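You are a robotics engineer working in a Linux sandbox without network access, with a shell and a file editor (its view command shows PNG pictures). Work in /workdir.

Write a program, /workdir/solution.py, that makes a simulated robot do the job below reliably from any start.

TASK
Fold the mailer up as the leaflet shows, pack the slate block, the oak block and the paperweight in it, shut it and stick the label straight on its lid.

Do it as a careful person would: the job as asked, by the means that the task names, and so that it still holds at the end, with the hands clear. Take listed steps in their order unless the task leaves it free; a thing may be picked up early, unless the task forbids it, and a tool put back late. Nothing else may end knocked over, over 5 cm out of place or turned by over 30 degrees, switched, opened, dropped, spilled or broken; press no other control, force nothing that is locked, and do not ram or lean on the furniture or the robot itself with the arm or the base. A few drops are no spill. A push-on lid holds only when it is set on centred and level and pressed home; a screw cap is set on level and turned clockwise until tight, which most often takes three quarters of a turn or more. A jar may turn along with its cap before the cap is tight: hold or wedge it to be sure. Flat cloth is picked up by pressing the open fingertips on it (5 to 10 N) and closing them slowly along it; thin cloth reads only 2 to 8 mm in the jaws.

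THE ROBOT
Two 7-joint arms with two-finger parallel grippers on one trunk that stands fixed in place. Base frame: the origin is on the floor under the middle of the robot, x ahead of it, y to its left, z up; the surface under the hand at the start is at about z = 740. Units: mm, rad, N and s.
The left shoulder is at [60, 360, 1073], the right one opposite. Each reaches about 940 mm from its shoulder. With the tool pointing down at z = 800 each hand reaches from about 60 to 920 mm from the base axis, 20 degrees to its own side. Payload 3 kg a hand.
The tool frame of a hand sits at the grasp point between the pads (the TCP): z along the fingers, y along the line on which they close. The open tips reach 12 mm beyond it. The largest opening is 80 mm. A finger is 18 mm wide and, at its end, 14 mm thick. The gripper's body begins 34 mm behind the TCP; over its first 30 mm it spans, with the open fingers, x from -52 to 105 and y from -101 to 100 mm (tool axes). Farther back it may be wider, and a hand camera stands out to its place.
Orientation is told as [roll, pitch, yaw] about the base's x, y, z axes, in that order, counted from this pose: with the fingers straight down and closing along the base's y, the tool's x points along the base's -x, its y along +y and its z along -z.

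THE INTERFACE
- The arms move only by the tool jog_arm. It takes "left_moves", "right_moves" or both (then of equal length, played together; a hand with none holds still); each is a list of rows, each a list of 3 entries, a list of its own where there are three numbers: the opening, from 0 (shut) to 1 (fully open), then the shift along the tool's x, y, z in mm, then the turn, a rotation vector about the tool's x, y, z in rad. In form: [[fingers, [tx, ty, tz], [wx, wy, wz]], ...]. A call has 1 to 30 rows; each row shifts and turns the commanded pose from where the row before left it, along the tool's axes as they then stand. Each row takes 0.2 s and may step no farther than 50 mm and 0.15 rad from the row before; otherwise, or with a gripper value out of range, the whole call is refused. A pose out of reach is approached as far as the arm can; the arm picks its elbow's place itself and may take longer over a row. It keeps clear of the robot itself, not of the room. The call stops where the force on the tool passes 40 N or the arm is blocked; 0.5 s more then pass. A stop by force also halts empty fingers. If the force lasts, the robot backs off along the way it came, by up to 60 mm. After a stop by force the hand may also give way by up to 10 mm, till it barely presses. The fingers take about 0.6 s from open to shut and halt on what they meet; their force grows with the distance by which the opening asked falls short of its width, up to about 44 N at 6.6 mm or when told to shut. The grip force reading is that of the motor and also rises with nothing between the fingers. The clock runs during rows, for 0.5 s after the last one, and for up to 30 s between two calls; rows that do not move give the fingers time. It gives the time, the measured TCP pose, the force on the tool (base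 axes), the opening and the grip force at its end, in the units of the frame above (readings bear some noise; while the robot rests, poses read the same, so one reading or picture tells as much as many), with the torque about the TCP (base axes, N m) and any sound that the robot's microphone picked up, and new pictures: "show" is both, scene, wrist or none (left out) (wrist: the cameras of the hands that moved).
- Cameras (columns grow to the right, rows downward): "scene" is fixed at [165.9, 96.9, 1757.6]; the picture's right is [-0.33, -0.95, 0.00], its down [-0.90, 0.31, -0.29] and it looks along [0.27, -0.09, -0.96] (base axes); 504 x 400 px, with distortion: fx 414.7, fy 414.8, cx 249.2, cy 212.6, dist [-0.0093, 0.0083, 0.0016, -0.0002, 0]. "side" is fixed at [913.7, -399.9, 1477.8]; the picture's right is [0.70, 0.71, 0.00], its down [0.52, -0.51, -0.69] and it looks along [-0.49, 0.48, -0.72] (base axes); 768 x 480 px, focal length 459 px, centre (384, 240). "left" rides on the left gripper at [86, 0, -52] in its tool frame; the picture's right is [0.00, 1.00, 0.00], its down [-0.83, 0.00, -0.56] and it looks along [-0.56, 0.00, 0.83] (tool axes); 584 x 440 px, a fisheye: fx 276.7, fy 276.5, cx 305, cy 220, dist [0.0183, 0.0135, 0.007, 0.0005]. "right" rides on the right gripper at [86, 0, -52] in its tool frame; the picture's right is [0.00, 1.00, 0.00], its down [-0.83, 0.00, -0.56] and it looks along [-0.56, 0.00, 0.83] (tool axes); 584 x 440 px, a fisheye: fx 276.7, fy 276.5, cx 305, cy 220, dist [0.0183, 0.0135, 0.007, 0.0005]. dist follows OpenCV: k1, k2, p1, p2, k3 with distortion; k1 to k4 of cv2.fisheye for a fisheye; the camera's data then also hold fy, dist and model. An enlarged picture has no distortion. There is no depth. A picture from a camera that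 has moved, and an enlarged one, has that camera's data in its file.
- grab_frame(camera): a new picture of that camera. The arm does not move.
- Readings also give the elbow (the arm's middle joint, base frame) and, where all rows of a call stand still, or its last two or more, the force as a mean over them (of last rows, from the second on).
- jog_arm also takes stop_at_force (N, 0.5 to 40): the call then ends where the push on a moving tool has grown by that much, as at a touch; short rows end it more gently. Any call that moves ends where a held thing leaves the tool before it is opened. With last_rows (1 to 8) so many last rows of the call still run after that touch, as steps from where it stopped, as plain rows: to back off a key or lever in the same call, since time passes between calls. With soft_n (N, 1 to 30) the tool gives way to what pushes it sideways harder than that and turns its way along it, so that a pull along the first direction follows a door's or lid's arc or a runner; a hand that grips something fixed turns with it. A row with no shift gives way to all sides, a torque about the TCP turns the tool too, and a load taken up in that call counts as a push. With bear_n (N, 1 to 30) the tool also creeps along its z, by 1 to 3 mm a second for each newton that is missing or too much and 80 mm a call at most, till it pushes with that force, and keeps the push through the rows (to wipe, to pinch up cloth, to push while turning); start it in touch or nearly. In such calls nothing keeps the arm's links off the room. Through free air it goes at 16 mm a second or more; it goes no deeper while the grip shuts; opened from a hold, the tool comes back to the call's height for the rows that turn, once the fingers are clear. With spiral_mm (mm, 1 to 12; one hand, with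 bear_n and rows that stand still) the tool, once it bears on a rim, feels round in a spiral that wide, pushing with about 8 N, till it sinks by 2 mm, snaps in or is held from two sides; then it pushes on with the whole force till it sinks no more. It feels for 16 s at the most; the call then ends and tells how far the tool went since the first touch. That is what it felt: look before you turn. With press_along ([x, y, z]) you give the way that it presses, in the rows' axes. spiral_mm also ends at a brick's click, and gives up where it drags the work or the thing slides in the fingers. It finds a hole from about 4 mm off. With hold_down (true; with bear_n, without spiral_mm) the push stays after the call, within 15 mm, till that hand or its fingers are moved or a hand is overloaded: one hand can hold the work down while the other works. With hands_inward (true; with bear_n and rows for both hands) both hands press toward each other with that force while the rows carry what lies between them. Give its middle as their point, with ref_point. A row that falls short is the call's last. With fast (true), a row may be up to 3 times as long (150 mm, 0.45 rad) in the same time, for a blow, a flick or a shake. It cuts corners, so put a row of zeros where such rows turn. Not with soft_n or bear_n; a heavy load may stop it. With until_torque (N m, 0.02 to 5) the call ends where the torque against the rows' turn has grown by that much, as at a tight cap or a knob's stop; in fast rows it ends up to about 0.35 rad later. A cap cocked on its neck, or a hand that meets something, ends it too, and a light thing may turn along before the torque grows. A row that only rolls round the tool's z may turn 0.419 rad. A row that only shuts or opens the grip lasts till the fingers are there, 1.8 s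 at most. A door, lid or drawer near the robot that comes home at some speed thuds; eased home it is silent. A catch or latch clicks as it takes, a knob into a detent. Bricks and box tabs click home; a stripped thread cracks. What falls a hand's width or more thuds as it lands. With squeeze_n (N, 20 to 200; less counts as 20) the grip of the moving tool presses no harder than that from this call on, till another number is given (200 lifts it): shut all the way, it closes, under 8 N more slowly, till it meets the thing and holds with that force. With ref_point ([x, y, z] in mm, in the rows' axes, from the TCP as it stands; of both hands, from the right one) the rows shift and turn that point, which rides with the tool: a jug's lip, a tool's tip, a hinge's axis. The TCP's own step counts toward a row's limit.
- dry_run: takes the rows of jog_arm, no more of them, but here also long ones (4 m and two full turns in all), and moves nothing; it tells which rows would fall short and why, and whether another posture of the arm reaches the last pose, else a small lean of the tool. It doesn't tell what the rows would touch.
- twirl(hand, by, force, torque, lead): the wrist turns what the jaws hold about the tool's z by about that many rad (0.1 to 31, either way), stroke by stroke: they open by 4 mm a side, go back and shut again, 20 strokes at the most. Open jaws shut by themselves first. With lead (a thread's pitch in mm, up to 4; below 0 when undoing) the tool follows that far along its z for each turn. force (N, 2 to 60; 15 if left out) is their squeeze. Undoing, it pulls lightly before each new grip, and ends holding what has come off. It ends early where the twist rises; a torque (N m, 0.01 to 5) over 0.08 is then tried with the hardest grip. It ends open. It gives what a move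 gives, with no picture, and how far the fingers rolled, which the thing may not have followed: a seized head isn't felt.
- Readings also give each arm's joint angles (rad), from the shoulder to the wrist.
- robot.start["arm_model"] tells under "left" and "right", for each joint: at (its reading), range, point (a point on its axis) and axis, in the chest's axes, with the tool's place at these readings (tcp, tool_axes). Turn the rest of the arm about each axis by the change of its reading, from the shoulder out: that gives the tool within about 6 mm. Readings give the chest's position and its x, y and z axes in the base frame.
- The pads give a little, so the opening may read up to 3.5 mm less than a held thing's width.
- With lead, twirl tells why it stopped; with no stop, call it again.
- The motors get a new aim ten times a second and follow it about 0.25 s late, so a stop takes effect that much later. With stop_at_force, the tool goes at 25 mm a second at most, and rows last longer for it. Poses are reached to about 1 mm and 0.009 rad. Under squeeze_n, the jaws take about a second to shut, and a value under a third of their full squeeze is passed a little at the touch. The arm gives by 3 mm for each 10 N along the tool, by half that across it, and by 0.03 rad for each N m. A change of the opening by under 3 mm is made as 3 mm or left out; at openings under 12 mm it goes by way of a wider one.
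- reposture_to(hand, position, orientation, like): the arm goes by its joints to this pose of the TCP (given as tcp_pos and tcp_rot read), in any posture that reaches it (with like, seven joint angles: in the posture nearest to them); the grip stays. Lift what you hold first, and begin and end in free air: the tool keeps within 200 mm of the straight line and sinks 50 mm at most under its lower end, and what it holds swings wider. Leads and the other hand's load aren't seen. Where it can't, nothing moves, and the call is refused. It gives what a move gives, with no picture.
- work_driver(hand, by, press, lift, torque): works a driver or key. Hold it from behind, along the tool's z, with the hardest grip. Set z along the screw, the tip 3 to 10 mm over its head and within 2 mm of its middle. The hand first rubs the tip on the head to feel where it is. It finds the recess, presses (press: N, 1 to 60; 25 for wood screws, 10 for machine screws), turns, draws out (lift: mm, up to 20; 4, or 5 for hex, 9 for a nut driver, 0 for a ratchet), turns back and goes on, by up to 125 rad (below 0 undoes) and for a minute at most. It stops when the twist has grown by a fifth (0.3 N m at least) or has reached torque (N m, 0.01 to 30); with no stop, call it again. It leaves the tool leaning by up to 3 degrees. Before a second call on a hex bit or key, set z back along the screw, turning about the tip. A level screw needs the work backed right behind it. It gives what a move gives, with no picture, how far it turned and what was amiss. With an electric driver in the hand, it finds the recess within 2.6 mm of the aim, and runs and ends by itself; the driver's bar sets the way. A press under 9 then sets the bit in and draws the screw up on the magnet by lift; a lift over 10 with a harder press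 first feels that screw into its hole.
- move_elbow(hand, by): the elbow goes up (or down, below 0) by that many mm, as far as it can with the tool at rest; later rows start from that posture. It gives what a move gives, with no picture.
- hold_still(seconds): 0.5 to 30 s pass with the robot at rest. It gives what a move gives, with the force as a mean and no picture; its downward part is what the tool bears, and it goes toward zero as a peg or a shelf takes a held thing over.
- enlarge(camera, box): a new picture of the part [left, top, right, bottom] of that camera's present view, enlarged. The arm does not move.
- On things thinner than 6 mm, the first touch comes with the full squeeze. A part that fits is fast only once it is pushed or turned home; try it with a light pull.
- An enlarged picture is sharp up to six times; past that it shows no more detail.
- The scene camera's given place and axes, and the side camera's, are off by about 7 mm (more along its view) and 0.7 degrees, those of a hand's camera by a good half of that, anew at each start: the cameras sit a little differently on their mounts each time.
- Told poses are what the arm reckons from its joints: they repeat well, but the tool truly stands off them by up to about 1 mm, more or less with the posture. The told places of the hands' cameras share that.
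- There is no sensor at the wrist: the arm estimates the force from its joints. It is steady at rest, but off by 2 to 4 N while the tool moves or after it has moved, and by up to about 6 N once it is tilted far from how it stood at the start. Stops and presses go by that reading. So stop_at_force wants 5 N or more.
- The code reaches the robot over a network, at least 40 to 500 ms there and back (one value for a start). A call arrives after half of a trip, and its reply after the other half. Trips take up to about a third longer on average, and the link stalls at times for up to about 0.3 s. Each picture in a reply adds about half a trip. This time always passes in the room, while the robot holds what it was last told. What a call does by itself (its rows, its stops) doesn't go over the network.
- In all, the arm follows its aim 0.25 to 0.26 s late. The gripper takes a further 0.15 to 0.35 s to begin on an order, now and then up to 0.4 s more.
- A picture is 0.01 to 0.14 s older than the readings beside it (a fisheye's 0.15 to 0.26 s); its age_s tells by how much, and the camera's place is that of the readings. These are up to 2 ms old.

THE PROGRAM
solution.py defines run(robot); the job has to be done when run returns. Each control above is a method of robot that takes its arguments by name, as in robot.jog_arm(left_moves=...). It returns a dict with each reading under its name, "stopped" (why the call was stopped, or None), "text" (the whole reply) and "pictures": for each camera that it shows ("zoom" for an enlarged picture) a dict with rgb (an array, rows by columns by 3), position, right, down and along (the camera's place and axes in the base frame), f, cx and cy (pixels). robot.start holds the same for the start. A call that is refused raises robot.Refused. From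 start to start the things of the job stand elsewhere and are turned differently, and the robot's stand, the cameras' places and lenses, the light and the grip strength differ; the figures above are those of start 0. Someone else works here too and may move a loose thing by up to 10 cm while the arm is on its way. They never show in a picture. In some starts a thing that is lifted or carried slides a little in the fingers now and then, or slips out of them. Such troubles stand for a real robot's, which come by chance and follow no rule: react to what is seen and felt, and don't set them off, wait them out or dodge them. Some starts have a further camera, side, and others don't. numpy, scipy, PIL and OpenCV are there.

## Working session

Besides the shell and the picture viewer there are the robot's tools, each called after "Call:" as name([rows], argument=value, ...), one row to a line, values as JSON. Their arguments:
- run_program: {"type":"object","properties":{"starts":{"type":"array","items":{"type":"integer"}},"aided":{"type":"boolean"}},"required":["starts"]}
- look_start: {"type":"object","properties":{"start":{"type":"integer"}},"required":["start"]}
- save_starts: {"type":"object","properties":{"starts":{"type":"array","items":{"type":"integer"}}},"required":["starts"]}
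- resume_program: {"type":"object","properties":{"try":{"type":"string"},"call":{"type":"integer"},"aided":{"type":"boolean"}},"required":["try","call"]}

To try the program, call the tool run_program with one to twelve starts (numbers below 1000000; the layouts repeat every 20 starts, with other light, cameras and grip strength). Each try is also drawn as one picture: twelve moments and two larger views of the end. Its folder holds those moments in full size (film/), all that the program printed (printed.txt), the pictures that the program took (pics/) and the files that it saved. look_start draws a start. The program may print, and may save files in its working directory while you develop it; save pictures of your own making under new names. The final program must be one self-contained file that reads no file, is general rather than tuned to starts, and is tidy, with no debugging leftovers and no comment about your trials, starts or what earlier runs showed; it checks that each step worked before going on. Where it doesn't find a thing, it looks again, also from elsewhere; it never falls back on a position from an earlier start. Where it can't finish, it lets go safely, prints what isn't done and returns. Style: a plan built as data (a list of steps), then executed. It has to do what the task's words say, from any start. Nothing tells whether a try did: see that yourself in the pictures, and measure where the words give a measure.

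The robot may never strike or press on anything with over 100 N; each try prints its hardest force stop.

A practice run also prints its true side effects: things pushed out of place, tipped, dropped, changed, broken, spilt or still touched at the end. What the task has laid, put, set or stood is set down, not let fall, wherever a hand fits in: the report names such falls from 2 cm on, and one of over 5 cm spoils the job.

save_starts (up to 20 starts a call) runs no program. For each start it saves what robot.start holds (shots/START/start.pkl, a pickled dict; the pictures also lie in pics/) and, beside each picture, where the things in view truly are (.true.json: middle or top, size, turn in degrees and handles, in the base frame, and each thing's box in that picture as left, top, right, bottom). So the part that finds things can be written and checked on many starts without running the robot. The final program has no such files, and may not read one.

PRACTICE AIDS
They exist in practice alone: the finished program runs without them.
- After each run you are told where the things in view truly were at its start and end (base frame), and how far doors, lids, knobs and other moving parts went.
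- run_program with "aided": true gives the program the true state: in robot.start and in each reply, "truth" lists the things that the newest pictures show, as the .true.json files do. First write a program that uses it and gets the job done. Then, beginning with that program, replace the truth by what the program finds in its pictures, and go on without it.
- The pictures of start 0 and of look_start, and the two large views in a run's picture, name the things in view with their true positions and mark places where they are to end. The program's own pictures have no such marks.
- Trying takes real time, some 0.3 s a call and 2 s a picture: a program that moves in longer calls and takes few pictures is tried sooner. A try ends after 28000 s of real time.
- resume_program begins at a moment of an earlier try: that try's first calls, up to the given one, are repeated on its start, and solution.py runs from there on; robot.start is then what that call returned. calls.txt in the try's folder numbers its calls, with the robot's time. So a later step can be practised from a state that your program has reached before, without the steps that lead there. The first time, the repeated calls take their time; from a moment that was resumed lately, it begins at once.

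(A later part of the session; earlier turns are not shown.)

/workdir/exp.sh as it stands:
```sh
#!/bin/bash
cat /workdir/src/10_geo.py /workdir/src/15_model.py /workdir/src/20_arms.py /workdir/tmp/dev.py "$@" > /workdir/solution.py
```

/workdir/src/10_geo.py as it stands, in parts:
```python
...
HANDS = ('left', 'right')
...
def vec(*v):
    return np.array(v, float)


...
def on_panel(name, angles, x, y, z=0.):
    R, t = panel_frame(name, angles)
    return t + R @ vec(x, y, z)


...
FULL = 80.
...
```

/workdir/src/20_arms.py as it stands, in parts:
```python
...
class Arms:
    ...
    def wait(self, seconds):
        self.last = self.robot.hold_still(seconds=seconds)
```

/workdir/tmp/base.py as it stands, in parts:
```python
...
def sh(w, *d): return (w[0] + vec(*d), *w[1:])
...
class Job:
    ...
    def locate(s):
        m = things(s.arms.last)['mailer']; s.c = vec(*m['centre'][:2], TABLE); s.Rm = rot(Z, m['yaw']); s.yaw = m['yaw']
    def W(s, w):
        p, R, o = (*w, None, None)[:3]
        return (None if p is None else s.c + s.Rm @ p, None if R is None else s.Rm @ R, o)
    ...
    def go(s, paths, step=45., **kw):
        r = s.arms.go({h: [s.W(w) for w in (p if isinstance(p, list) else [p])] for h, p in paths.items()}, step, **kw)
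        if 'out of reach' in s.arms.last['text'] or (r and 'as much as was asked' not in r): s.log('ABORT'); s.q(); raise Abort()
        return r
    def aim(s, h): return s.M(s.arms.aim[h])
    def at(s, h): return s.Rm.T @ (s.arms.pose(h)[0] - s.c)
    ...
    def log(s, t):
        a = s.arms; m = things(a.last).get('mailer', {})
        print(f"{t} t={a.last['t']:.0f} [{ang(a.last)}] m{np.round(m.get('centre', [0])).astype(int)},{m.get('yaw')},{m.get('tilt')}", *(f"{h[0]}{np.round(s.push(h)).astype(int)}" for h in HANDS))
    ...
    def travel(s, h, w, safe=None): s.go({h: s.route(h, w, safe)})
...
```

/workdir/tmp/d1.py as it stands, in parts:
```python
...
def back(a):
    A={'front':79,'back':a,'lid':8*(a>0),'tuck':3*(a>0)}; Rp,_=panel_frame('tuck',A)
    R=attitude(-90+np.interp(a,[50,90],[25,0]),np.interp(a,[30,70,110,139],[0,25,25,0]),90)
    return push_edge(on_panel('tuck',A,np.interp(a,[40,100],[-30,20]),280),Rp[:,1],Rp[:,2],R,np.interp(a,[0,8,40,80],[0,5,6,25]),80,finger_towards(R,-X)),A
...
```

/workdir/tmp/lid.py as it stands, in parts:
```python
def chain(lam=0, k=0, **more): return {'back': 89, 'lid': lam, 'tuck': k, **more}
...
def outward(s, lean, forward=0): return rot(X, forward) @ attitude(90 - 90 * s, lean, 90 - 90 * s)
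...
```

```bash
cd /workdir && cat tmp/lid.py tmp/e34.py tmp/e35.py tmp/e32.py tmp/e28.py
```

```text
def chain(lam=0, k=0, **more): return {'back': 89, 'lid': lam, 'tuck': k, **more}
def side_hold(s, opening=40): return vec(s * 90, -22, 50), attitude(-90), opening
def outward(s, lean, forward=0): return rot(X, forward) @ attitude(90 - 90 * s, lean, 90 - 90 * s)
def tuck_pinch(s, lam, k, opening=0):
    return on_panel('tuck', chain(lam, k), s * 56, 260, 1.5), outward(s, 12, lam + k - 1), opening
def tuck_roll(s, k, lam=6):
    R = outward(s, 20); A = chain(lam, k); push = panel_frame('tuck', A)[0][:, 2]
    return tip_at(on_panel('tuck', A, s * 38, 218 + 47), push, R, np.interp(k, [90, 130], [66, 50]), finger_towards(R, -Y))
def lid_pinch(s, lam=0, opening=0, lean=20):
    return on_panel('lid', chain(lam), s * 45, 218 - 17, 2.5 + max(0, opening / 2 - 7)), outward(s, lean, lam - 1), opening
def wing_push(s, w, lam=0, r=45):
    R = rot(X, .7 * lam) @ attitude(-90, 32, 90 - 90 * s); A = {**chain(lam), ('wing', s): w}
    return tip_at(on_panel(('wing', s), A, s * (82 + r), 177), panel_frame(('wing', s), A)[0][:, 2], R, FULL, finger_towards(R, -s * X))
def lid_press(s, lam, forward, opening, lean=0, x=45, u=35):
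    R = outward(s, lean, forward); A = chain(lam); f = finger_towards(R, Y); push = panel_frame('lid', A)[0][:, 2]
    corners = np.array([(a, f * (opening / 2 + b), 12) for a in (-8.7, 8.7) for b in (0, 14)]) @ R.T
    return on_panel('lid', A, s * x, 218 - u) - R @ vec(0, f * opening / 2, 12) - ((corners - R @ vec(0, f * opening / 2, 12)) @ push).max() * push, R, opening

def fold_tuck(j, P, s):
    w = tuck_pinch(s, 2, 0, 40); j.travel(P, back_off(w, 40)); j.go({P: w}, 15); j.go({P: (None, None, 0)}, squeeze_n=200); j.log('tuck pinched')
    j.go({P: [tuck_pinch(s, l, k) for l, k in ((-3, 12), (-6, 25), (-9, 38), (-12, 50), (-14, 65), (-15, 80))]}, 12, turn=.1); j.log('creased'); j.q()
    j.go({P: tuck_pinch(s, -8, 60)}, 12); j.go({P: (None, None, 40)}); j.go({P: back_off(j.aim(P), 50)}, 20); j.log('let go')
    j.go({P: [sh(j.aim(P), 0, 0, 50), sh(tuck_roll(s, 30), 0, 0, 40), tuck_roll(s, 30)]}, 25); j.log('over')
    for k in (60, 90, 110, 130):
        j.go({P: [tuck_roll(s, k - 12), tuck_roll(s, k)]}, 8); j.log(f'tuck {k}')
    j.go({P: [lid_pinch(s, 0, o) for o in (40, 40, 30, 30, 20, 20, 0, 0)]}, 6); j.log(f'flat {j.arms.width(P)}')
def crease_wing(j, B, s, lam=10):
    j.travel(B, sh(wing_push(s, -15, lam), s * 30, 0, 60), 200); j.go({B: wing_push(s, -15, lam)}, 20)
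    j.go({B: [wing_push(s, w, lam) for w in (0, 20, 40, 60, 80, 100, 116)]}, 8); j.arms.wait(6); j.log('wing held')
def corner(s, lam, k, x=0):
    """Upright jaws astride the lid's front corner."""
    A = chain(lam, k); back = on_panel('lid', A, x, 218 - np.interp(lam, [36, 50], [48, 55])); top = on_panel('tuck', A, x, 218)
    d = panel_frame('tuck', A)[0][:, 1]; front = top + d * (back[2] - top[2]) / d[2]
    return vec(x, (back[1] + front[1]) / 2, back[2] + 12), outward(s, 0), back[1] - front[1]
def shut(j, P, s):
    w = corner(s, 30, 95); j.travel(P, (w[0] + 50 * Z, w[1], FULL), 220); j.go({P: (corner(s, 36, 100)[0], None, FULL)}, 10); j.log('astride')
    for l, k in ((38, 105), (44, 115), (50, 120), (56, 120), (62, 114)):
        j.go({P: [corner(s, l, k)] * 2}, 4); j.log(f'corner {l} {k} {corner(s, l, k)[2]:.0f}')
    for l in (66, 74, 82, 90, 94):
        j.go({P: lid_press(s, l, 0, 78, x=0, u=50)}, 4); j.log(f'press {l}')
    j.arms.wait(8); j.log('held'); j.go({P: sh(j.aim(P), 0, 0, 12)}, 2); j.log('up'); j.go({P: sh(j.aim(P), 0, 0, 80)}, 10); j.arms.wait(3); j.log('clear')
def main(j):
    for h in HANDS: j.arms.aim[h] = (*j.arms.aim[h][:2], 0)
    j.safe = 300
    release(j, 'left'); P, B, s = 'right', 'left', -1
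    j.go({B: sh(j.aim(B), -100, 0, 60)})
    j.go({P: [lid_pinch(-s, l) for l in (10, 20, 30, 40, 50, 60, 66)]}, 10, turn=.08); j.arms.wait(8); j.log('lid creased'); j.q()
    j.go({P: [lid_pinch(-s, l) for l in (50, 40, 30, 20, 12)]}, 10, turn=.08); j.log('back')
    crease_wing(j, B, s, 12)
    j.go({B: [wing_push(s, 90, 12), wing_push(s, 55, 12), sh(wing_push(s, 55, 12), s * 30, 0, 80)]}, 12); j.log('wing free')
    w = lid_pinch(s, 12, 14); j.travel(B, back_off(w, 60), 220); j.go({B: w}, 12); j.go({B: [lid_pinch(s, 12)] * 4}, squeeze_n=200); j.log('both'); j.q()
    j.go({P: lid_pinch(-s, 12, 14)}); j.go({P: back_off(j.aim(P), 60)}, 15); j.log('handed')
    P, B, s = B, P, -s
    crease_wing(j, B, s, 12)
    j.go({B: [wing_push(s, 90, 12), wing_push(s, 55, 14)]}, 12)
    j.go({P: [lid_pinch(-s, 14, 30)] * 2}); j.go({P: back_off(j.aim(P), 60)}, 12); j.log('let go'); j.q()
    j.travel(P, sh(wing_push(-s, 50, 19), -s * 20, 0, 50), 220); j.locate()
    both = lambda w, l: {'right': wing_push(1, w, l), 'left': wing_push(-1, w, l)}
    for w, l in ((50, 19), (80, 19), (97, 19), (97, 28), (97, 37), (70, 37)):
        j.go(both(w, l), 6, turn=.06); j.log(f'both {w} {l}')
    j.go({h: sh(j.aim(h), 60 * k, 0, 90) for h, k in (('left', -1), ('right', 1))}, 20); j.log('wings in'); j.q(); j.locate()
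    shut(j, 'right', 1)
def main(j):
    j.safe = 300; j.locate()
    j.go({h: sh(j.aim(h), 25 * k, 0, 0) for h, k in (('left', -1), ('right', 1))}, 8); j.log('off')
    j.go({h: (sh(j.aim(h), 60 * k, 0, 130)[0], attitude(90 - 90 * k), FULL) for h, k in (('left', -1), ('right', 1))}, 20); j.log('wings in'); j.q(); j.locate()
    j.go({'left': sh(j.aim('left'), -100, 0, 0)})
    shut(j, 'right', 1); j.q()
    j.home(); j.robot.grab_frame(camera='side')
def main(j):
    j.arms.aim['left'] = (*j.arms.aim['left'][:2], 0); j.safe = 300
    release(j, 'left'); j.home('left'); j.locate()
    H, B, s = 'right', 'left', -1
    w = pinch(1, 88, 25, 52, 17, 50)
    j.go({H: sh(j.aim(H), 0, -50, 20)}); j.safe = 110
    j.travel(H, sh(back_off(w, 50), 0, -15, 0)); j.go({H: [sh(w, 0, -15, 0), w]}, 15); j.go({H: (None, None, 0)}, squeeze_n=200)
    j.safe = 300
    drag(j, H, 480, 20, -90); j.locate()
    log = j.log; j.log = lambda t: None
    ears(j, B, s); log('ears'); raise_flap(j, B, H, s); log('flap'); roll_in(j, B, s); log('rolled'); j.log = log
    j.go({H: (None, None, 50)}); j.go({H: [sh(j.aim(H), 0, -15, 0), sh(back_off(j.aim(H), 60), 0, -15, 0)]}, 20); j.locate()
    j.go({B: side_hold(-1)}, 15); j.go({B: (None, None, 0)}); j.log('side held')
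    fold_tuck(j, H, 1)
def tuck_grip(al, x=-45, depth=20, opening=40):
    A = {'back': al}; R = rot(X, al - 90) @ attitude(180, 0, 180)
    return on_panel('tuck', A, x, 280 - depth, 1.5), R, opening
def main(j):
    j.arms.aim['left'] = (*j.arms.aim['left'][:2], 0); j.safe = 300; H, B, s = 'left', 'right', 1
    release(j, H); j.log('released')
    w = tuck_grip(66, opening=60); w = (w[0], rot(X, 14) @ w[1], w[2])
    j.travel(H, back_off(w, 40)); j.go({H: w}, 15); j.go({H: (None, None, 0)}); j.log('tuck held')
    j.go({H: [tuck_grip(a, opening=0) for a in (75, 85)] + [sh(tuck_grip(93, opening=0), 0, 0, -1)]}, 10); j.log('upright')
    j.go({B: [sh(roll(s, 38, 0), s * 20, 0, 50), sh(roll(s, 38, 0), s * 20, 0, 0)]}, 25)
    j.go({B: [roll(s, a, r) for a, r in ((38, 0), (50, 6), (70, 12), (90, 15), (90, 30), (90, 50))]}, 10); j.log('roll 50')
    for a, r in ((90, 70), (90, 90), (90, 110), (90, 128)):
        j.go({B: roll(s, a, r)}, 8); j.log(f'roll {a} {r}')
    for o in (52, 42, 32, 22, 14):
        j.go({B: straddle(s, o)}, 5); j.log(f'straddle {o}')
    j.go({B: (straddle(s, 10)[0], None, 0)}, 5); j.arms.wait(1); j.log(f'shut {j.arms.width(B)}')
    j.go({B: (None, None, 40)}); j.go({B: sh(j.aim(B), 0, 0, 70)}, 15); j.log('free')
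```

```bash
cd /workdir && cat tmp/dev.py vis0.py chk.py kin.py tmp/layouts.py tmp/k2.py tmp/m.py tmp/d9.py
```

```text
np.set_printoptions(precision=1, suppress=True, linewidth=200)
import pickle
QLOG = []
def _note(s):
    QLOG.append((s.last['t'], {h: (s.aim[h], s.last[h + '_joint angles']) for h in HANDS})); pickle.dump(QLOG, open('qlog.pkl', 'wb'))
    notes = [l for l in s.last['text'].split('\n') if not l.startswith(('t:', 'left_', 'right_', 'chest', 'stopped in', 'left joints', 'right joints', 'truth', 'picture', 'stops so far')) and l.strip()]
    if notes: print('NOTE', s.last['t'], ' / '.join(notes)[:300])
    if s.last['stopped'] and 'as much as was asked' not in s.last['stopped']: print('STOP', s.last['t'], s.last['stopped'][:200])
Arms.note = _note
def things(r):
    t = r.get('truth') or []
    if isinstance(t, dict): t = t['things']
    return {x['name']: x for x in t}
SHORT = {'left':'l','right':'r','front':'F','back':'B','wall':'','ear':'e','outer':'O','inner':'I','top':'T','lid':'L','wing':'w','tuck':'K','flap':'','mailer':''}
def ang(r):
    o = {''.join(SHORT.get(w, w) for w in n.split()): x['now'] for n, x in things(r).items() if 'now' in x and n.startswith('mailer')}
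    return ' '.join(f'{k}={v:.0f}' for k, v in sorted(o.items()) if abs(v) > 1.5)
def log(a, tag):
    m = things(a.last).get('mailer', {})
    print(f"{tag} t={a.last['t']} [{ang(a.last)}] m{m.get('centre')},{m.get('yaw')},{m.get('tilt')}", *(f"{h[0]}:F{a.force(h)} e{a.miss(h)}" for h in HANDS))
import numpy as np, cv2, pickle, json, glob
def project(c, P):
    """base-frame points -> pixels of picture c, and whether they lie ahead of it"""
    Q = (np.asarray(P, float) - np.asarray(c['position'], float)) @ np.array([c['right'], c['down'], c['along']], float).T
    z = np.maximum(Q[..., 2], 1e-6); x = Q[..., 0] / z; y = Q[..., 1] / z
    d = c.get('dist'); ok = Q[..., 2] > 1
    if d is not None and len(d):
        r2 = x * x + y * y
        if 'fish' in str(c.get('model')):
            r = np.sqrt(r2) + 1e-12; t = np.arctan(r)
            k = t * (1 + d[0] * t**2 + d[1] * t**4 + d[2] * t**6 + d[3] * t**8) / r
            x, y = x * k, y * k; ok &= t < 1.2
        else:
            k = 1 + d[0] * r2 + d[1] * r2**2 + d[4] * r2**3; ok &= r2 < 1.5
            x, y = x * k + 2 * d[2] * x * y + d[3] * (r2 + 2 * x * x), y * k + d[2] * (r2 + 2 * y * y) + 2 * d[3] * x * y
    return np.stack([c['f'] * x + c['cx'], c.get('fy', c['f']) * y + c['cy']], -1), ok
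def top(c, z=740, xr=(150, 1000), yr=(-500, 650), res=2.):
    xs = np.arange(xr[1], xr[0], -res); ys = np.arange(yr[1], yr[0], -res)
    P = np.stack(np.broadcast_arrays(xs[:, None], ys[None, :], np.float64(z)), -1)
    uv, ok = project(c, P); uv[~ok] = -10
    return cv2.remap(c['rgb'], uv[..., 0].astype(np.float32), uv[..., 1].astype(np.float32), cv2.INTER_LINEAR)
def load(s): return pickle.load(open(f'/workdir/shots/{s}/start.pkl', 'rb'))
def loadpic(p):
    c = json.load(open(p[:-4] + '.json')); c['rgb'] = cv2.imread(p)[..., ::-1].copy(); return c
def truth(s):
    T = {}
    for f in glob.glob(f'/workdir/shots/{s}/pics/*.true.json'):
        for t in json.load(open(f))['things']: T[t['name']] = t
    return T
"""offline clearance checker: hand (convex parts) against the mailer's panels and the other hand"""
import numpy as np, cv2
from scipy.spatial import ConvexHull
exec(open('/workdir/src/10_geo.py').read())
np.set_printoptions(precision=1, suppress=True, linewidth=200)
def box(x0,x1,y0,y1,z0,z1): return [(x,y,z) for x in (x0,x1) for y in (y0,y1) for z in (z0,z1)]
def cyl(r,z0,z1): return [(r*np.cos(a),r*np.sin(a),z) for a in np.arange(12)*np.pi/6 for z in (z0,z1)]
def parts(w):
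    P={}
    for f in (1,-1):
        P['f%+d'%f]=[(x,f*y,12) for x in (-8.7,8.7) for y in (w/2,w/2+14)]+[(x,f*y,-36) for x in (-10.5,10.5) for y in (w/2,w/2+26)]
    P['body']=box(-19,19,-101,101,-34,-50)+box(-21,21,-101,101,-60,-95)+cyl(32,-92,-108)
    P['bb']=box(-52,-20,-17,17,-44,-82)
    P['cam']=[(x,y,z) for x,z in ((76,-56),(97,-42),(110,-62),(90,-77)) for y in (-13,13)]
    P['strut']=[(x,y,z) for x,z in ((85,-66),(95,-76),(30,-100),(35,-110)) for y in (-8,8)]
    P['wrist']=cyl(46,-108,-215)
    return {k:np.array(v,float) for k,v in P.items()}
_c={}
def hulls(w):
    w=round(w)
    if w not in _c:
        H={}
        for k,v in parts(w).items():
            h=ConvexHull(v); e=np.unique(h.equations.round(5),axis=0); pts=[]
            for s in h.simplices:
                for i in range(3):
                    a,b=v[s[i]],v[s[(i+1)%3]]; pts.append(a+(b-a)*np.linspace(0,1,2+int(np.linalg.norm(b-a)/6))[:,None])
            H[k]=(e,np.unique(np.vstack(pts).round(1),axis=0))
        _c[w]=H
    return _c[w]
def samples(o):
    o=np.array(o,float); pts=[]
    for a,b in zip(o,np.roll(o,-1,0)): pts.append(a+(b-a)*np.linspace(0,1,2+int(np.linalg.norm(b-a)/2))[:,None])
    g=np.array([(x,y) for x in np.arange(o[:,0].min(),o[:,0].max(),4) for y in np.arange(o[:,1].min(),o[:,1].max(),4) if cv2.pointPolygonTest(o.astype(np.float32),(float(x),float(y)),False)>0])
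    p=np.vstack(pts+[g]); return np.vstack([np.c_[p,np.full(len(p),z)] for z in (0,3)])
S={n:samples(v[3]) for n,v in PANELS.items()}
def nm(n): return n if isinstance(n,str) else n[0]+'+-'[n[1]<0]
def clear(pose,angles,other=None,lift=0):
    p,R,w=pose; D={}
    for n,s in S.items():
        Rp,t=panel_frame(n,angles); q=(s@Rp.T+t+lift*Z-p)@R
        for k,(e,_) in hulls(w).items(): D[k,nm(n)]=(q@e[:,:3].T+e[:,3]).max(1).min()
    for k,v in parts(w).items(): D[k,'table']=(v@R.T+p)[:,2].min()
    if other is not None:
        p2,R2,w2=other
        for k2,(_,pts) in hulls(w2).items():
            q=(pts@R2.T+p2-p)@R
            for k,(e,_) in hulls(w).items(): D[k,'H.'+k2]=(q@e[:,:3].T+e[:,3]).max(1).min()
    return D
def show(tag,pose,angles,other=None,lim=12,n=5,lift=0):
    D=clear(pose,angles,other,lift)
    L=sorted((v,k) for k,v in D.items() if v<(lim+25 if k[1][:2]=='H.' else lim))[:n]
    print(tag,pose[0],' '.join(f'{k[0]}/{k[1]}:{v:.0f}' for v,k in L))
def lerp(a,b,k):
    (p,R,w),A=a; (p2,R2,w2),A2=b
    r=Rotation.from_matrix(R.T@R2).as_rotvec()
    return (p+(p2-p)*k,R@Rotation.from_rotvec(r*k).as_matrix(),w+(w2-w)*k),{n:A.get(n,0)*(1-k)+A2.get(n,0)*k for n in {*A,*A2}}
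def sweep(tag,path,base={},other=None,lim=10,n=3,skip=()):
    """path: list of (pose, angles); prints the least clearance of each pair and where along the path"""
    path=[(w,{**base,**A}) for w,A in path]; best={}
    for i in range(max(1,len(path)-1)):
        for k in np.linspace(0,1,n+1):
            w,A=lerp(path[i],path[min(i+1,len(path)-1)],k)
            for key,v in clear(w,A,other).items():
                if v<best.get(key,(1e9,))[0]: best[key]=(v,i+k)
    L=sorted((v,k,at) for k,(v,at) in best.items() if v<(lim+25 if k[1][:2]=='H.' else lim) and k not in skip)
    print(tag,':',' '.join(f'{k[0]}/{k[1]}:{v:.0f}@{at:.1f}' for v,k,at in L[:14]))
def sh(w,*d): return (w[0]+vec(*d),*w[1:])
def back_off(w, d): return (w[0] - d * w[1][:, 2], *w[1:])
"""offline arm model: FK/IK and capsule clearances (base frame)"""
import numpy as np, pickle
from scipy.spatial.transform import Rotation
_m = pickle.load(open('/workdir/shots/8/start.pkl','rb'))['arm_model']
CH = np.array([0,0,1073.])
def _rv(a,t):
    K=np.array([[0,-a[2],a[1]],[a[2],0,-a[0]],[-a[1],a[0],0]]); return np.eye(3)+np.sin(t)*K+(1-np.cos(t))*K@K
class Arm:
    def __init__(s,h):
        m=_m[h]; s.h=h; s.at=np.array(m['at']); s.rng=np.array(m['range']); s.P=np.array(m['point'])+CH
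        s.A=np.array(m['axis']); s.A/=np.linalg.norm(s.A,axis=1)[:,None]; s.tcp=np.array(m['tcp'])+CH; s.R=np.array(m['tool_axes']).T
        s.q=s.at.copy(); s.rest=np.array([.15,-.05,.05,2.2,0,1.,.2])
    def fk(s,q):
        R=np.eye(3); t=np.zeros(3); P=[];A=[]
        for i in range(7):
            p=R@s.P[i]+t; a=R@s.A[i]; P.append(p); A.append(a)
            Q=_rv(a,q[i]-s.at[i]); R=Q@R; t=Q@(t-p)+p
        return R@s.tcp+t,R@s.R,np.array(P),np.array(A)
    def ik(s,p,R,q=None,it=12,pull=.05):
        q=(s.q if q is None else q).copy()
        for k in range(it):
            x,Q,P,A=s.fk(q); e=np.r_[(p-x)/300,Rotation.from_matrix(R@Q.T).as_rotvec()]
            J=np.vstack([np.cross(A,x-P).T/300,A.T])
            free=np.ones(7)
            for _ in range(3):
                Jf=J*free; Ji=Jf.T@np.linalg.inv(Jf@Jf.T+1e-4*np.eye(6))
                lo=np.maximum(0,s.rng[:,0]+.3-q); hi=np.maximum(0,q-s.rng[:,1]+.3)
                dq=Ji@e+(np.eye(7)-Ji@Jf)@(free*(pull*(s.rest-q)+.5*(lo-hi)*(pull>0)))*(k<it-3)
                bad=((q+dq>s.rng[:,1])|(q+dq<s.rng[:,0]))&(free>0)
                if not bad.any(): break
                free[bad]=0
            q=np.clip(q+dq*min(1,.3/(abs(dq).max()+1e-9)),*s.rng.T)
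        x,Q,_,_=s.fk(q); s.err=(np.linalg.norm(x-p),np.degrees(Rotation.from_matrix(R@Q.T).magnitude())); s.q=q
        return q
    def goto(s,p,R,n=None):
        x,Q,_,_=s.fk(s.q); w=Rotation.from_matrix(Q.T@R).as_rotvec(); n=n or max(1,int(max(np.linalg.norm(p-x)/45,np.linalg.norm(w)/.145))+1)
        for k in range(1,n+1): s.ik(x+(p-x)*k/n,Q@Rotation.from_rotvec(w*k/n).as_matrix())
        return s.q
    def capsules(s,q=None):
        x,R,P,A=s.fk(s.q if q is None else q); z=R[:,2]; W=P[4]; o=x-207*z; a6=A[5]*SIDE[s.h]
        f=(P[3]-W); a5=A[4]*np.sign(A[4]@f)
        return {'upper':(P[0],P[3],65),'fore':(W+200*a5,P[3],62),'plate':(W+90*a6+10*a5,W+50*a6+200*a5,35),'hub':(W-0*a6,W+80*a6,52),
                'l6':(W,o,48),'l7':(o-36*z,o+62*z,47),'body':(x-66*z-72*R[:,1],x-66*z+72*R[:,1],31),'cam':(x-60*z+93*R[:,0],x-100*z+35*R[:,0],18),'bb':(x-62*z-32*R[:,0],x-62*z,23)}
SIDE={'left':1,'right':1}
def segd(a,b,c,d):
    t=np.linspace(0,1,15)[:,None]; p=a+(b-a)*t; u=d-c; k=np.clip((p-c)@u/(u@u+1e-9),0,1)[:,None]
    return np.linalg.norm(p-c-k*u,axis=1).min()
def between(L,R):
    return sorted((segd(*a[:2],*b[:2])-a[2]-b[2],i,j) for i,a in L.capsules().items() for j,b in R.capsules().items())
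def lowest(a): return min((min(c[0][2],c[1][2])-c[2]-740,k) for k,c in a.capsules().items() if k not in ('body','cam','bb'))
LAY = [(357.0, 135.0, -65.0), (612.0, 166.0, 177.0), (471.0, 0.0, -68.0), (644.0, 215.0, -35.0), (358.0, 77.0, -74.0), (543.0, 164.0, -99.0), (562.0, 141.0, -55.0), (611.0, 207.0, -100.0), (555.0, 78.0, -90.0), (356.0, 194.0, -97.0), (387.0, 94.0, -128.0), (350.0, 243.0, -115.0), (484.0, 141.0, -129.0), (459.0, 174.0, 150.0), (364.0, 50.0, -78.0), (375.0, 118.0, -120.0), (525.0, 28.0, -2.0), (535.0, 118.0, -71.0), (523.0, 149.0, -88.0), (381.0, 53.0, -71.0)]
EDGE = [250,350,350,350,250,350,350,450,350,200,250,200,350,300,250,250,300,300,400,250]
import sys,pickle; sys.path.insert(0,'/workdir')
exec(open('src/10_geo.py').read()); exec(open('src/15_model.py').read()); exec(open('src/20_arms.py').read()); exec(open('tmp/dev.py').read()); exec(open('tmp/base.py').read().replace('- 56) % 360 + 56','+ 40) % 360 - 40')); exec(open('tmp/layouts.py').read())
from vis0 import load
class Rb: pass
def rehearse(j, legs):
    a=j.arms; keep=dict(a.aim); q={h:vec(*a.last[h+'_joint angles']) for h in HANDS}; out=[]
    for paths in legs:
        rows,aims=a.rows({h:[j.W(w) for w in p] for h,p in paths.items()},60,.2); G=[]
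        for i in range(len(next(iter(aims.values())))):
            for h in aims: q[h]=K[h].follow(q[h],*aims[h][i][:2])
            B={h:K[h].balls(q[h]) for h in HANDS}; al=np.vstack(list(B.values())); low=al[(abs(al[:,1])<300)&(al[:,2]<1100)]
            G.append((gap_between(*B.values()),min(K[h].slack(q[h]) for h in HANDS)*100,-(al[:,1]+al[:,3]).max(),(low[:,0]-low[:,3]).min() if len(low) else 999))
        for h in aims: a.aim[h]=aims[h][-1]
        out.append(np.min(G,0))
    a.aim=keep; return np.min(out,0)
for s in map(int,sys.argv[1:]):
    r=Rb(); r.start=load(s); x,y,yaw=LAY[s]; r.start['truth']=[{'name':'mailer','centre':[x,y,741],'yaw':yaw}]
    j=Job(r); K={h:Linkage(r.start,h) for h in HANDS}
    def E(al, pr, m): return corner_at(on_panel('front', {'front': al}, 78 * m, -118.3 + pr, 0), attitude(-90 + 25 * m), Y)
    def F(al, m, g, pr=None):
        R = attitude(-90 + m * g * np.interp(al, [90, 141], [25, 12]), 8, -90); A = {'front': al}; Rp, _ = panel_frame('front', A)
        x = 80 if g > 0 else np.interp(al, [40, 100], [35, 72])
        return push_edge(on_panel('front', A, m * x, -118.3), -Rp[:, 1], Rp[:, 2], R, np.interp(al, [8, 14, 40, 80], [5, 8, 8, 12]), FULL, finger_towards(R, -X * m), 2)
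    home={h: j.M((vec(480, 350 if h == 'left' else -300, 1000), attitude(180), FULL)) for h in HANDS}
    for h in HANDS:
        q=vec(*r.start[h+'_joint angles']); p=j.arms.aim[h][0]
        for k in range(1,6): q=K[h].follow(q,p+(j.W(home[h])[0]-p)*k/5,attitude(180))
        j.arms.last[h+'_joint angles']=q; j.arms.aim[h]=j.W(home[h])
    print(s,LAY[s])
    for L,H,m in pairs(j):
        f=lambda P:'%4d %3d %3d %3d'%tuple(abs(x) if i==2 else x for i,x in enumerate(rehearse(j,[j.routes({h:p[0] for h,p in P.items()}),P])))
        print(' ',L[0],'%2d'%m,'p1',' |'.join(f({L:[E(0,-10,m),E(40,10,m)],H:[floor_hold(30*m,d)]}) for d in (-25,0,25)),'  p2',' |'.join(f({L:[F(a,m,g) for a in (8,50,90,141)],H:[floor_hold(-40*m,d*m)]}) for g in (1,-1) for d in (0,25)))
import sys,cv2,numpy as np,glob
# usage: m.py cols scale files...
cols=int(sys.argv[1]); sc=float(sys.argv[2]); fs=sys.argv[3:]
I=[cv2.imread(f) for f in fs]
h=max(i.shape[0] for i in I); w=max(i.shape[1] for i in I)
O=[]
for f,i in zip(fs,I):
    o=np.zeros((h,w,3),np.uint8); o[:i.shape[0],:i.shape[1]]=i
    o=cv2.resize(o,None,fx=sc,fy=sc,interpolation=cv2.INTER_AREA if sc<1 else cv2.INTER_CUBIC)
    cv2.putText(o,f.split('/')[-1][:-4],(3,14),0,0.45,(0,255,255),1); O.append(o)
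while len(O)%cols: O.append(O[0]*0)
cv2.imwrite('/workdir/tmp/a.png',np.vstack([np.hstack(O[i:i+cols]) for i in range(0,len(O),cols)]))
import sys; sys.path.insert(0,'/workdir')
from chk import *
exec(open('tmp/lid.py').read())
base={'front':89}
for s in (1,-1): base.update({('front ear',s):90,('back ear',s):90,('outer',s):90,('rim',s):90,('inner',s):90})
for lam in (10,29):
    sweep(f'wing {lam}',[(sh(wing_push(-1,-15,lam),-30,0,100),chain(lam,175))]+[(wing_push(-1,w,lam),{**chain(lam,175),('wing',-1):max(w,0)}) for w in (-15,0,30,60,80,100)],base,lid_pinch(1,lam,5),lim=15)
sweep('36',[(wing_push(-1,100,36),{**chain(36,175),('wing',-1):100})],base,lid_pinch(1,36,5),lim=15)
sweep('hand',[(back_off(lid_pinch(-1,36,14),60),chain(36,175)),(lid_pinch(-1,36,14),chain(36,175))],{**base,('wing',-1):88},lid_pinch(1,36,5),lim=15)
```

View /workdir/start0/pics/000_scene.png

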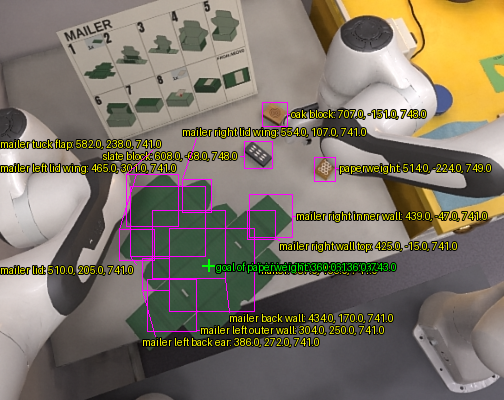

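View /workdir/start0/pics/000_side.png

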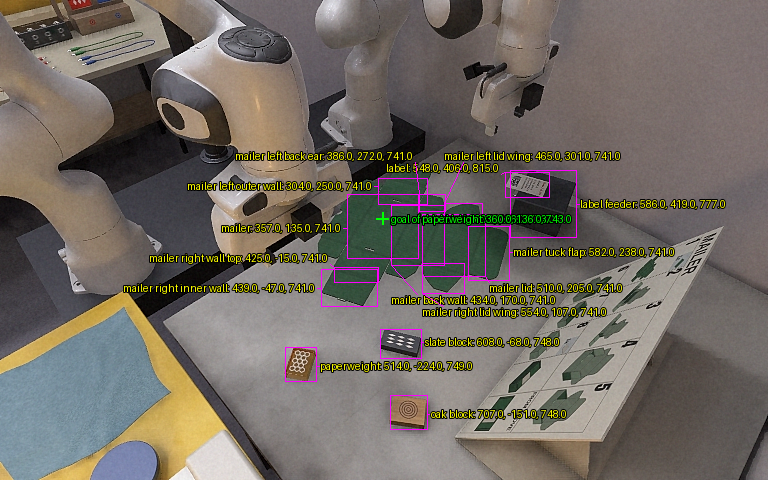

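```bash
cd /workdir && ls runs | tail -8; ls runs/054_start8; cat runs/054_start8/printed.txt; tail -32 runs/054_start8/calls.txt | cut -c1-200; ls shots/8 shots/8/pics; cat shots/8/pics/*scene*.true.json | head -c 3500
```

```text
047_start8
048_start8
049_start8
050_start8
051_start8
052_start8
053_start8
054_start8
calls.txt
film
film.png
printed.txt
qlog.pkl
solution.py
off t=471 [lBe=90 lFe=90 lI=85 lLw=88 lO=90 lT=94 rI=85 rLw=88 rO=90 rT=94] m[489  20 741],-95.0,0 l[0 2 2] r[ 0 -1  0]
wings in t=474 [lBe=90 lFe=90 lI=85 lLw=88 lO=90 lT=94 rI=85 rLw=88 rO=90 rT=94] m[489  20 741],-95.0,0 l[0 1 3] r[ 0 -1  1]
   q l[2.0, 0.5, -1.7, 2.5, 0.7, 0.8, -1.9] r[-1.5, 0.5, 1.8, 2.5, -0.7, 0.9, -0.6]
astride t=480 [B=90 F=90 K=104 L=36 lI=85 lLw=88 lT=94 rI=85 rLw=88 rT=94] m[489  20 741],-95.0,0 l[-1  1  3] r[-1 -3  1]
corner 38 105 62 t=481 [B=90 F=90 K=107 L=37 lI=85 lLw=88 lT=94 rI=85 rLw=88 rT=94] m[489  20 741],-95.0,0 l[0 0 3] r[-1 -2  1]
corner 44 115 53 t=482 [B=90 F=90 K=119 L=40 lI=85 lLw=88 lT=94 rI=85 rLw=88 rT=94] m[487  20 741],-95.0,0 l[0 0 3] r[-1 -3  0]
corner 50 120 51 t=484 [B=90 F=90 K=126 L=44 lI=85 lLw=88 lT=94 rI=85 rLw=88 rT=94] m[487  20 741],-95.0,0 l[0 0 3] r[-1 -3 -2]
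corner 56 120 50 t=485 [B=90 F=90 K=125 L=48 lI=85 lLw=88 lT=94 rI=85 rLw=88 rT=94] m[486  20 741],-95.0,0 l[0 1 3] r[-1 -2 -4]
corner 62 114 53 t=487 [B=91 F=90 K=124 L=53 lI=85 lLw=88 lT=94 rI=85 rLw=88 rT=94] m[485  20 741],-95.0,0 l[0 1 3] r[ 0 -3 -3]
press 66 t=489 [B=91 F=90 K=104 L=48 lI=85 lLw=88 lT=94 rI=85 rLw=88 rT=94] m[472  22 742],-95.0,0 l[0 1 3] r[ 0 -2  0]
press 74 t=490 [B=91 F=90 K=104 L=54 lI=85 lLw=88 lT=94 rI=85 rLw=88 rT=94] m[472  22 741],-95.0,0 l[0 0 3] r[ 0 -3 -8]
press 82 t=491 [B=91 F=90 K=104 L=54 lI=85 lLw=88 lT=94 rI=85 rLw=88 rT=94] m[472  22 741],-95.0,0 l[0 1 3] r[ -2  -4 -19]
press 90 t=492 [B=91 F=88 K=102 L=54 lI=85 lLw=88 lT=94 rI=85 rLw=88 rT=94] m[472  22 741],-95.0,0 l[0 0 3] r[ -4  -5 -30]
press 94 t=493 [B=91 F=88 K=102 L=54 lI=85 lLw=88 lT=94 rI=85 rLw=88 rT=94] m[472  22 741],-95.0,0 l[0 0 3] r[ -4  -5 -35]
held t=502 [B=91 F=88 K=102 L=54 lI=85 lLw=88 lT=94 rI=85 rLw=88 rT=94] m[472  22 741],-95.0,0 l[0 0 3] r[ -4  -4 -34]
STOP 503.7 stopped in row 6 (right hand): the held thing left the tool; the commanded pose is now the measured one
ABORT t=504 [B=91 F=89 K=96 L=61 lI=85 lLw=89 lT=94 rI=85 rLw=89 rT=94] m[469  21 741],-95.0,0 l[0 1 4] r[ 0 -2 -2]
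   q l[1.9, 0.4, -1.8, 2.5, 0.6, 0.8, -2.0] r[-0.1, 0.6, 0.9, 2.2, -0.8, 0.7, -0.2]
199 435.6 s jog_arm
200 437.0 s jog_arm
201 440.5 s jog_arm
202 442.0 s jog_arm
203 445.9 s jog_arm
204 452.6 s hold_still
205 454.3 s jog_arm
206 456.1 s jog_arm
207 457.8 s jog_arm
208 461.5 s jog_arm
209 464.4 s jog_arm
210 466.1 s jog_arm
211 467.4 s jog_arm
212 468.5 s jog_arm
213 469.6 s jog_arm
214 471.1 s jog_arm
215 474.0 s jog_arm
216 475.3 s jog_arm
217 477.6 s jog_arm
218 479.5 s jog_arm
219 481.1 s jog_arm
220 482.4 s jog_arm
221 483.7 s jog_arm
222 485.0 s jog_arm
223 486.9 s jog_arm
224 488.6 s jog_arm
225 489.7 s jog_arm
226 490.8 s jog_arm
227 491.9 s jog_arm
228 492.8 s jog_arm
229 501.5 s hold_still
230 503.7 s jog_arm
shots/8:
pics
start.pkl

shots/8/pics:
000_left.json
000_left.png
000_left.true.json
000_right.json
000_right.png
000_right.true.json
000_scene.json
000_scene.png
000_scene.true.json
000_side.json
000_side.png
000_side.true.json
{"time_s": 0.0, "things": [{"name": "mailer", "centre": [555.0, 78.0, 741.0], "size": [186.0, 103.0, 3.0], "yaw": -90.0, "tilt": 0, "foot_top_z": [740.0, 743.0], "box": [182, 186, 228, 244]}, {"name": "slate block", "centre": [777.0, -94.0, 748.0], "size": [70.0, 34.0, 16.0], "yaw": -9.0, "tilt": 0, "foot_top_z": [740.0, 756.0], "box": [281, 225, 305, 242]}, {"name": "mailer inside", "top": [559.0, 78.0, 743.0], "size": [142.0, 76.0], "yaw": -90.0}, {"name": "oak block", "centre": [777.0, -162.0, 748.0], "size": [56.0, 44.0, 16.0], "yaw": 4.0, "tilt": 0, "foot_top_z": [740.0, 756.0], "box": [292, 242, 315, 263]}, {"name": "paperweight", "centre": [607.0, -241.0, 749.0], "size": [52.0, 40.0, 18.0], "yaw": -11.0, "tilt": 0, "foot_top_z": [740.0, 758.0], "box": [270, 291, 277, 307]}, {"name": "label", "centre": [692.0, 383.0, 815.0],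 "size": [60.0, 85.0, 0.0], "yaw": -107.0, "tilt": 0, "foot_top_z": [814.0, 816.0], "box": [191, 105, 219, 124]}, {"name": "mailer left front ear", "centre": [473.0, 191.0, 741.0], "handles": [[476.0, 208.0, 741.0]], "moves": "turns", "axis": [1.0, -0.01, 0.0], "pivot": [470.0, 168.0, 741.0], "now": -0.0, "shut_open": [90.0, 0.0], "box": [162, 188, 182, 207]}, {"name": "mailer left outer wall", "centre": [556.0, 205.0, 741.0], "moves": "turns", "axis": [1.0, -0.01, 0.0], "pivot": [556.0, 171.0, 741.0], "now": -0.0, "shut_open": [90.0, 0.0], "box": [174, 169, 210, 199]}, {"name": "mailer left wall top", "centre": [556.0, 242.0, 741.0], "moves": "turns", "axis": [1.0, -0.01, 0.0], "pivot": [556.0, 238.0, 741.0], "now": -0.0, "shut_open": [90.0, 0.0], "box": [174, 169, 202, 182]}, {"name": "mailer left inner wall", "centre": [557.0, 278.0, 741.0], "handles": [[557.0, 303.0, 741.0]], "moves": "turns", "axis": [1.0, -0.01, 0.0], "pivot": [556.0, 245.0, 741.0], "now": -0.0, "shut_open": [90.0, 0.0], "box": [168, 153, 201, 180]}, {"name": "mailer front wall", "centre": [471.0, 78.0, 741.0], "moves": "turns", "axis": [0.01, 1.0, 0.0], "pivot": [504.0, 78.0, 741.0], "now": 0.0, "shut_open": [90.0, 0.0], "box": [164, 200, 202, 254]}, {"name": "mailer left back ear", "centre": [640.0, 190.0, 741.0], "handles": [[636.0, 207.0, 741.0]], "moves": "turns", "axis": [1.0, -0.01, 0.0], "pivot": [642.0, 167.0, 741.0], "now": 0.0, "shut_open": [90.0, 0.0], "box": [207, 169, 228, 186]}, {"name": "mailer back wall", "centre": [640.0, 77.0, 741.0], "moves": "turns", "axis": [-0.01, -1.0, 0.0], "pivot": [607.0, 77.0, 741.0], "now": -0.0, "shut_open": [90.0, 0.0], "box": [211, 179, 253, 227]}, {"name": "mailer right inner wall", "centre": [554.0, -122.0, 741.0], "handles": [[554.0, -147.0, 741.0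]], "moves": "turns", "axis": [-1.0, 0.01, 0.0], "pivot": [554.0, -89.0, 741.0], "now": -0.0, "shut_open": [90.0, 0.0]}, {"name": "mailer right wall top", "centre": [554.0, -86.0, 741.0], "moves": "turns", "axis": [-1.0, 0.01, 0.0], "pivot": [554.0, -83.0, 741.0], "now": -0.0, "shut_open": [90.0, 0.0]}, {"name": "mailer right outer wall", "centre": [554.0, -49.0, 741.0], "moves": "turns", "axis": [-1.0, 0.01, 0.0], "pivot": [555.0, -16.0, 741.0], "now": -0.0, "shut_open": [90.0, 0.0]}]}
```

```bash
cd /workdir && cat > tmp/e36.py <<'EOF'
def corner(s, lam, x=0, extra=0):
    """Upright jaws astride the lid's front corner: the tuck hangs straight down."""
    A = chain(lam); back = on_panel('lid', A, x, 218 - 45); top = on_panel('lid', A, x, 218, 1.5)
    front = top[1] - 1.5 - extra
    return vec(x, (back[1] + front) / 2, back[2] + 12), outward(s, 0), back[1] - front
def main(j):
    j.safe = 300; j.locate(); P, s = 'right', 1
    for h in HANDS: j.arms.aim[h] = (*j.arms.aim[h][:2], FULL)
    w = corner(s, 34, extra=40); j.travel(P, (w[0] + 60 * Z, w[1], FULL), 220); j.go({P: (w[0] + 5 * Y, None, FULL)}, 10); j.log('astride')
    for l, e in ((38, 22), (44, 10), (50, 3), (56, 0), (62, 0), (68, 0), (74, 3), (80, 8), (86, 14), (90, 16)):
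        j.go({P: [corner(s, l, extra=e)] * 2}, 4); j.log(f'corner {l} {corner(s, l, extra=e)[2]:.0f} {j.at(P)}')
    for d in range(4):
        j.go({P: sh(j.aim(P), 0, 0, -2)}, 2); j.log(f'press {j.at(P)}')
    j.arms.wait(10); j.log('held')
    for d in (6, 4, 4, 4, 60):
        j.arms.go({P: j.W(sh(j.aim(P), 0, 0, d))}, 3); j.log('up')
    j.arms.wait(5); j.log('clear'); j.robot.grab_frame(camera='side')
EOF
./exp.sh tmp/base.py tmp/ears.py tmp/flap.py tmp/lid.py tmp/e36.py
```

```text
(no output)
```

Call:
resume_program(try="054_start8", call=216, aided=true)

```text
start 8: the program ran to its end; ended at 522 s after 24 calls; force stops 0; side effects: none; picture: runs/055_start8/film.png
truly, at the start (base frame, mm): mailer middle [555.0, 78.0, 741.0], turned -90.0 degrees; slate block middle [777.0, -94.0, 748.0], turned -9.0 degrees; mailer inside top [559.0, 78.0, 743.0], turned -90.0 degrees; oak block middle [777.0, -162.0, 748.0], turned 4.0 degrees; paperweight middle [607.0, -241.0, 749.0], turned -11.0 degrees; label middle [692.0, 383.0, 815.0], turned -107.0 degrees; mailer left front ear middle [473.0, 191.0, 741.0], turned to -0.0 degrees (shut 90.0, open 0.0); mailer left outer wall middle [556.0, 205.0, 741.0], turned to -0.0 degrees (shut 90.0, open 0.0); mailer left wall top middle [556.0, 242.0, 741.0], turned to -0.0 degrees (shut 90.0, open 0.0); mailer left inner wall middle [557.0, 278.0, 741.0], turned to -0.0 degrees (shut 90.0, open 0.0); mailer front wall middle [471.0, 78.0, 741.0], turned to 0.0 degrees (shut 90.0, open 0.0); mailer left back ear middle [640.0, 190.0, 741.0], turned to 0.0 degrees (shut 90.0, open 0.0); mailer back wall middle [640.0, 77.0, 741.0], turned to -0.0 degrees (shut 90.0, open 0.0); mailer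 right inner wall middle [554.0, -122.0, 741.0], turned to -0.0 degrees (shut 90.0, open 0.0); mailer right wall top middle [554.0, -86.0, 741.0], turned to -0.0 degrees (shut 90.0, open 0.0); mailer right outer wall middle [554.0, -49.0, 741.0], turned to -0.0 degrees (shut 90.0, open 0.0)
truly, at the end (base frame, mm): mailer middle [479.0, 22.0, 741.0], turned -95.0 degrees; slate block middle [777.0, -94.0, 748.0], turned -9.0 degrees; oak block middle [777.0, -162.0, 748.0], turned 4.0 degrees; paperweight middle [607.0, -241.0, 749.0], turned -11.0 degrees; label middle [692.0, 383.0, 815.0], turned -107.0 degrees; mailer lid middle [481.0, 22.0, 823.0], turned to 72.5 degrees (shut 90.0, open 0.0); mailer tuck flap middle [432.0, 26.0, 807.0], turned to 103.2 degrees (shut 90.0, open 0.0); mailer front wall middle [428.0, 26.0, 775.0], turned to 89.5 degrees (shut 90.0, open 0.0); mailer right wall top middle [472.0, -68.0, 808.0], turned to 94.4 degrees (shut 90.0, open 0.0); mailer right lid wing middle [468.0, -60.0, 799.0], turned to 88.8 degrees (shut 90.0, open 0.0); mailer left wall top middle [487.0, 112.0, 808.0], turned to 94.3 degrees (shut 90.0, open 0.0); mailer left lid wing middle [482.0, 105.0, 799.0], turned to 88.8 degrees (shut 90.0, open 0.0); mailer back wall middle [530.0, 18.0, 775.0], turned to 91.1 degrees (shut 90.0, open 0.0); mailer right inner wall middle [472.0, -64.0, 775.0], turned to 85.0 degrees (shut 90.0, open 0.0); mailer right front ear middle [443.0, -65.0, 774.0], turned to 89.5 degrees (shut 90.0, open 0.0); mailer left front ear middle [458.0, 114.0, 774.0], turned to 89.5 degrees (shut 90.0, open 0.0)
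truly, parts that move: mailer left front ear turns from 90 (shut) to 0 (open) degrees: -0 at the start, -0 to 89.5 on the way, 89.5 at the end; mailer left outer wall turns from 90 (shut) to 0 (open) degrees: -0 at the start, -0 to 89.6 on the way, 89.6 at the end; mailer left wall top turns from 90 (shut) to 0 (open) degrees: -0 at the start, -0 to 94.5 on the way, 94.3 at the end; mailer left inner wall turns from 90 (shut) to 0 (open) degrees: -0 at the start, -0 to 85 on the way, 85 at the end; mailer front wall turns from 90 (shut) to 0 (open) degrees: 0 at the start, 0 to 89.6 on the way, 89.5 at the end; mailer left back ear turns from 90 (shut) to 0 (open) degrees: 0 at the start, 0 to 89.5 on the way, 89.5 at the end; mailer back wall turns from 90 (shut) to 0 (open) degrees: -0 at the start, -0 to 91.2 on the way, 91.1 at the end; mailer right inner wall turns from 90 (shut) to 0 (open) degrees: -0 at the start, -0 to 85 on the way, 85 at the end
90 K=131 L=49 lI=85 lLw=88 lT=94 rI=85 rLw=88 rO=90 rT=94] m[484  21 741],-95.0,0 l[-1  1  3] r[ 1 -2 -4]
corner 62 42 [ -0.3 -14.5 110.9] t=486 [B=91 F=90 K=131 L=53 lI=85 lLw=88 lT=94 rFe=90 rI=85 rLw=88 rT=94] m[484  21 741],-95.0,0 l[-1  1  3] r[-2 -2 -7]
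corner 68 44 [ -0.2 -18.4 105.9] t=487 [B=91 F=90 K=125 L=58 lI=85 lLw=88 lT=94 rFe=90 rI=85 rLw=88 rT=94] m[484  21 741],-95.0,0 l[-1  1  3] r[-2 -3 -6]
corner 74 48 [ -0.1 -22.7 100.3] t=488 [B=91 F=90 K=115 L=65 lI=85 lLw=89 lT=94 rFe=90 rI=85 rLw=89 rT=94] m[484  21 741],-95.0,0 l[-1  1  3] r[-3 -3 -7]
corner 80 54 [ -0.2 -27.2  93. ] t=490 [B=91 F=90 K=104 L=74 lI=85 lLw=89 lT=94 rFe=90 rI=85 rLw=89 rT=94] m[483  21 741],-95.0,0 l[-1  1  3] r[-1 -3 -4]
corner 86 60 [  0.2 -32.3  86.7] t=491 [B=91 F=90 K=103 L=82 lI=85 lLw=89 lT=94 rFe=90 rI=85 rLw=89 rT=94] m[481  21 741],-95.0,0 l[-1  1  3] r[-2 -2 -4]
corner 90 63 [  0.1 -33.9  83.7] t=492 [B=91 F=90 K=103 L=86 lI=85 lLw=89 lT=94 rFe=90 rI=85 rLw=89 rT=94] m[480  22 741],-95.0,0 l[-1  1  3] r[-1 -4 -4]
press [ -0.1 -33.9  81.5] t=493 [B=91 F=90 K=103 L=89 lI=85 lLw=89 lT=94 rFe=90 rI=85 rLw=89 rT=94] m[480  22 741],-95.0,0 l[-1  1  3] r[ 0 -2 -4]
press [ -0.2 -33.8  80.1] t=494 [B=91 F=90 K=103 L=92 lI=85 lLw=89 lT=94 rFe=90 rI=85 rLw=89 rT=94] m[480  22 741],-95.0,0 l[-1  1  3] r[ 0 -2 -5]
press [ -0.2 -33.8  79.7] t=495 [B=91 F=90 K=103 L=92 lI=85 lLw=89 lT=94 rFe=90 rI=85 rLw=89 rT=94] m[480  22 741],-95.0,0 l[-1  1  3] r[ -2   0 -10]
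press [ -0.2 -33.8  79.5] t=496 [B=91 F=90 K=103 L=92 lI=85 lLw=89 lT=94 rFe=90 rI=85 rLw=89 rT=94] m[480  22 741],-95.0,0 l[-1  1  3] r[ -3   1 -14]
held t=506 [B=91 F=90 K=103 L=92 lI=85 lLw=89 lT=94 rFe=90 rI=85 rLw=89 rT=94] m[480  22 741],-95.0,0 l[-1  1  3] r[ -2   0 -13]
up t=507 [B=91 F=90 K=103 L=91 lI=85 lLw=89 lT=94 rFe=90 rI=85 rLw=89 rT=94] m[480  22 741],-95.0,0 l[-1  1  3] r[ 1 -3 -2]
up t=508 [B=91 F=90 K=103 L=86 lI=85 lLw=89 lT=94 rFe=90 rI=85 rLw=89 rT=94] m[480  22 741],-95.0,0 l[-1  1  3] r[ 0 -2 -1]
up t=510 [B=91 F=90 K=103 L=81 lI=85 lLw=89 lT=94 rFe=90 rI=85 rLw=89 rT=94] m[480  22 741],-95.0,0 l[-1  1  3] r[ 0 -3 -1]
up t=511 [B=91 F=90 K=103 L=75 lI=85 lLw=89 lT=94 rFe=90 rI=85 rLw=89 rT=94] m[479  22 741],-95.0,0 l[-1  1  3] r[ 0 -2 -1]
up t=515 [B=91 F=90 K=103 L=72 lI=85 lLw=89 lT=94 rFe=90 rI=85 rLw=89 rT=94] m[479  22 741],-95.0,0 l[-1  1  3] r[ 0 -1 -1]
clear t=521 [B=91 F=90 K=103 L=72 lI=85 lLw=89 lT=94 rFe=90 rI=85 rLw=89 rT=94] m[479  22 741],-95.0,0 l[-1  1  3] r[ 0  0 -1]
```

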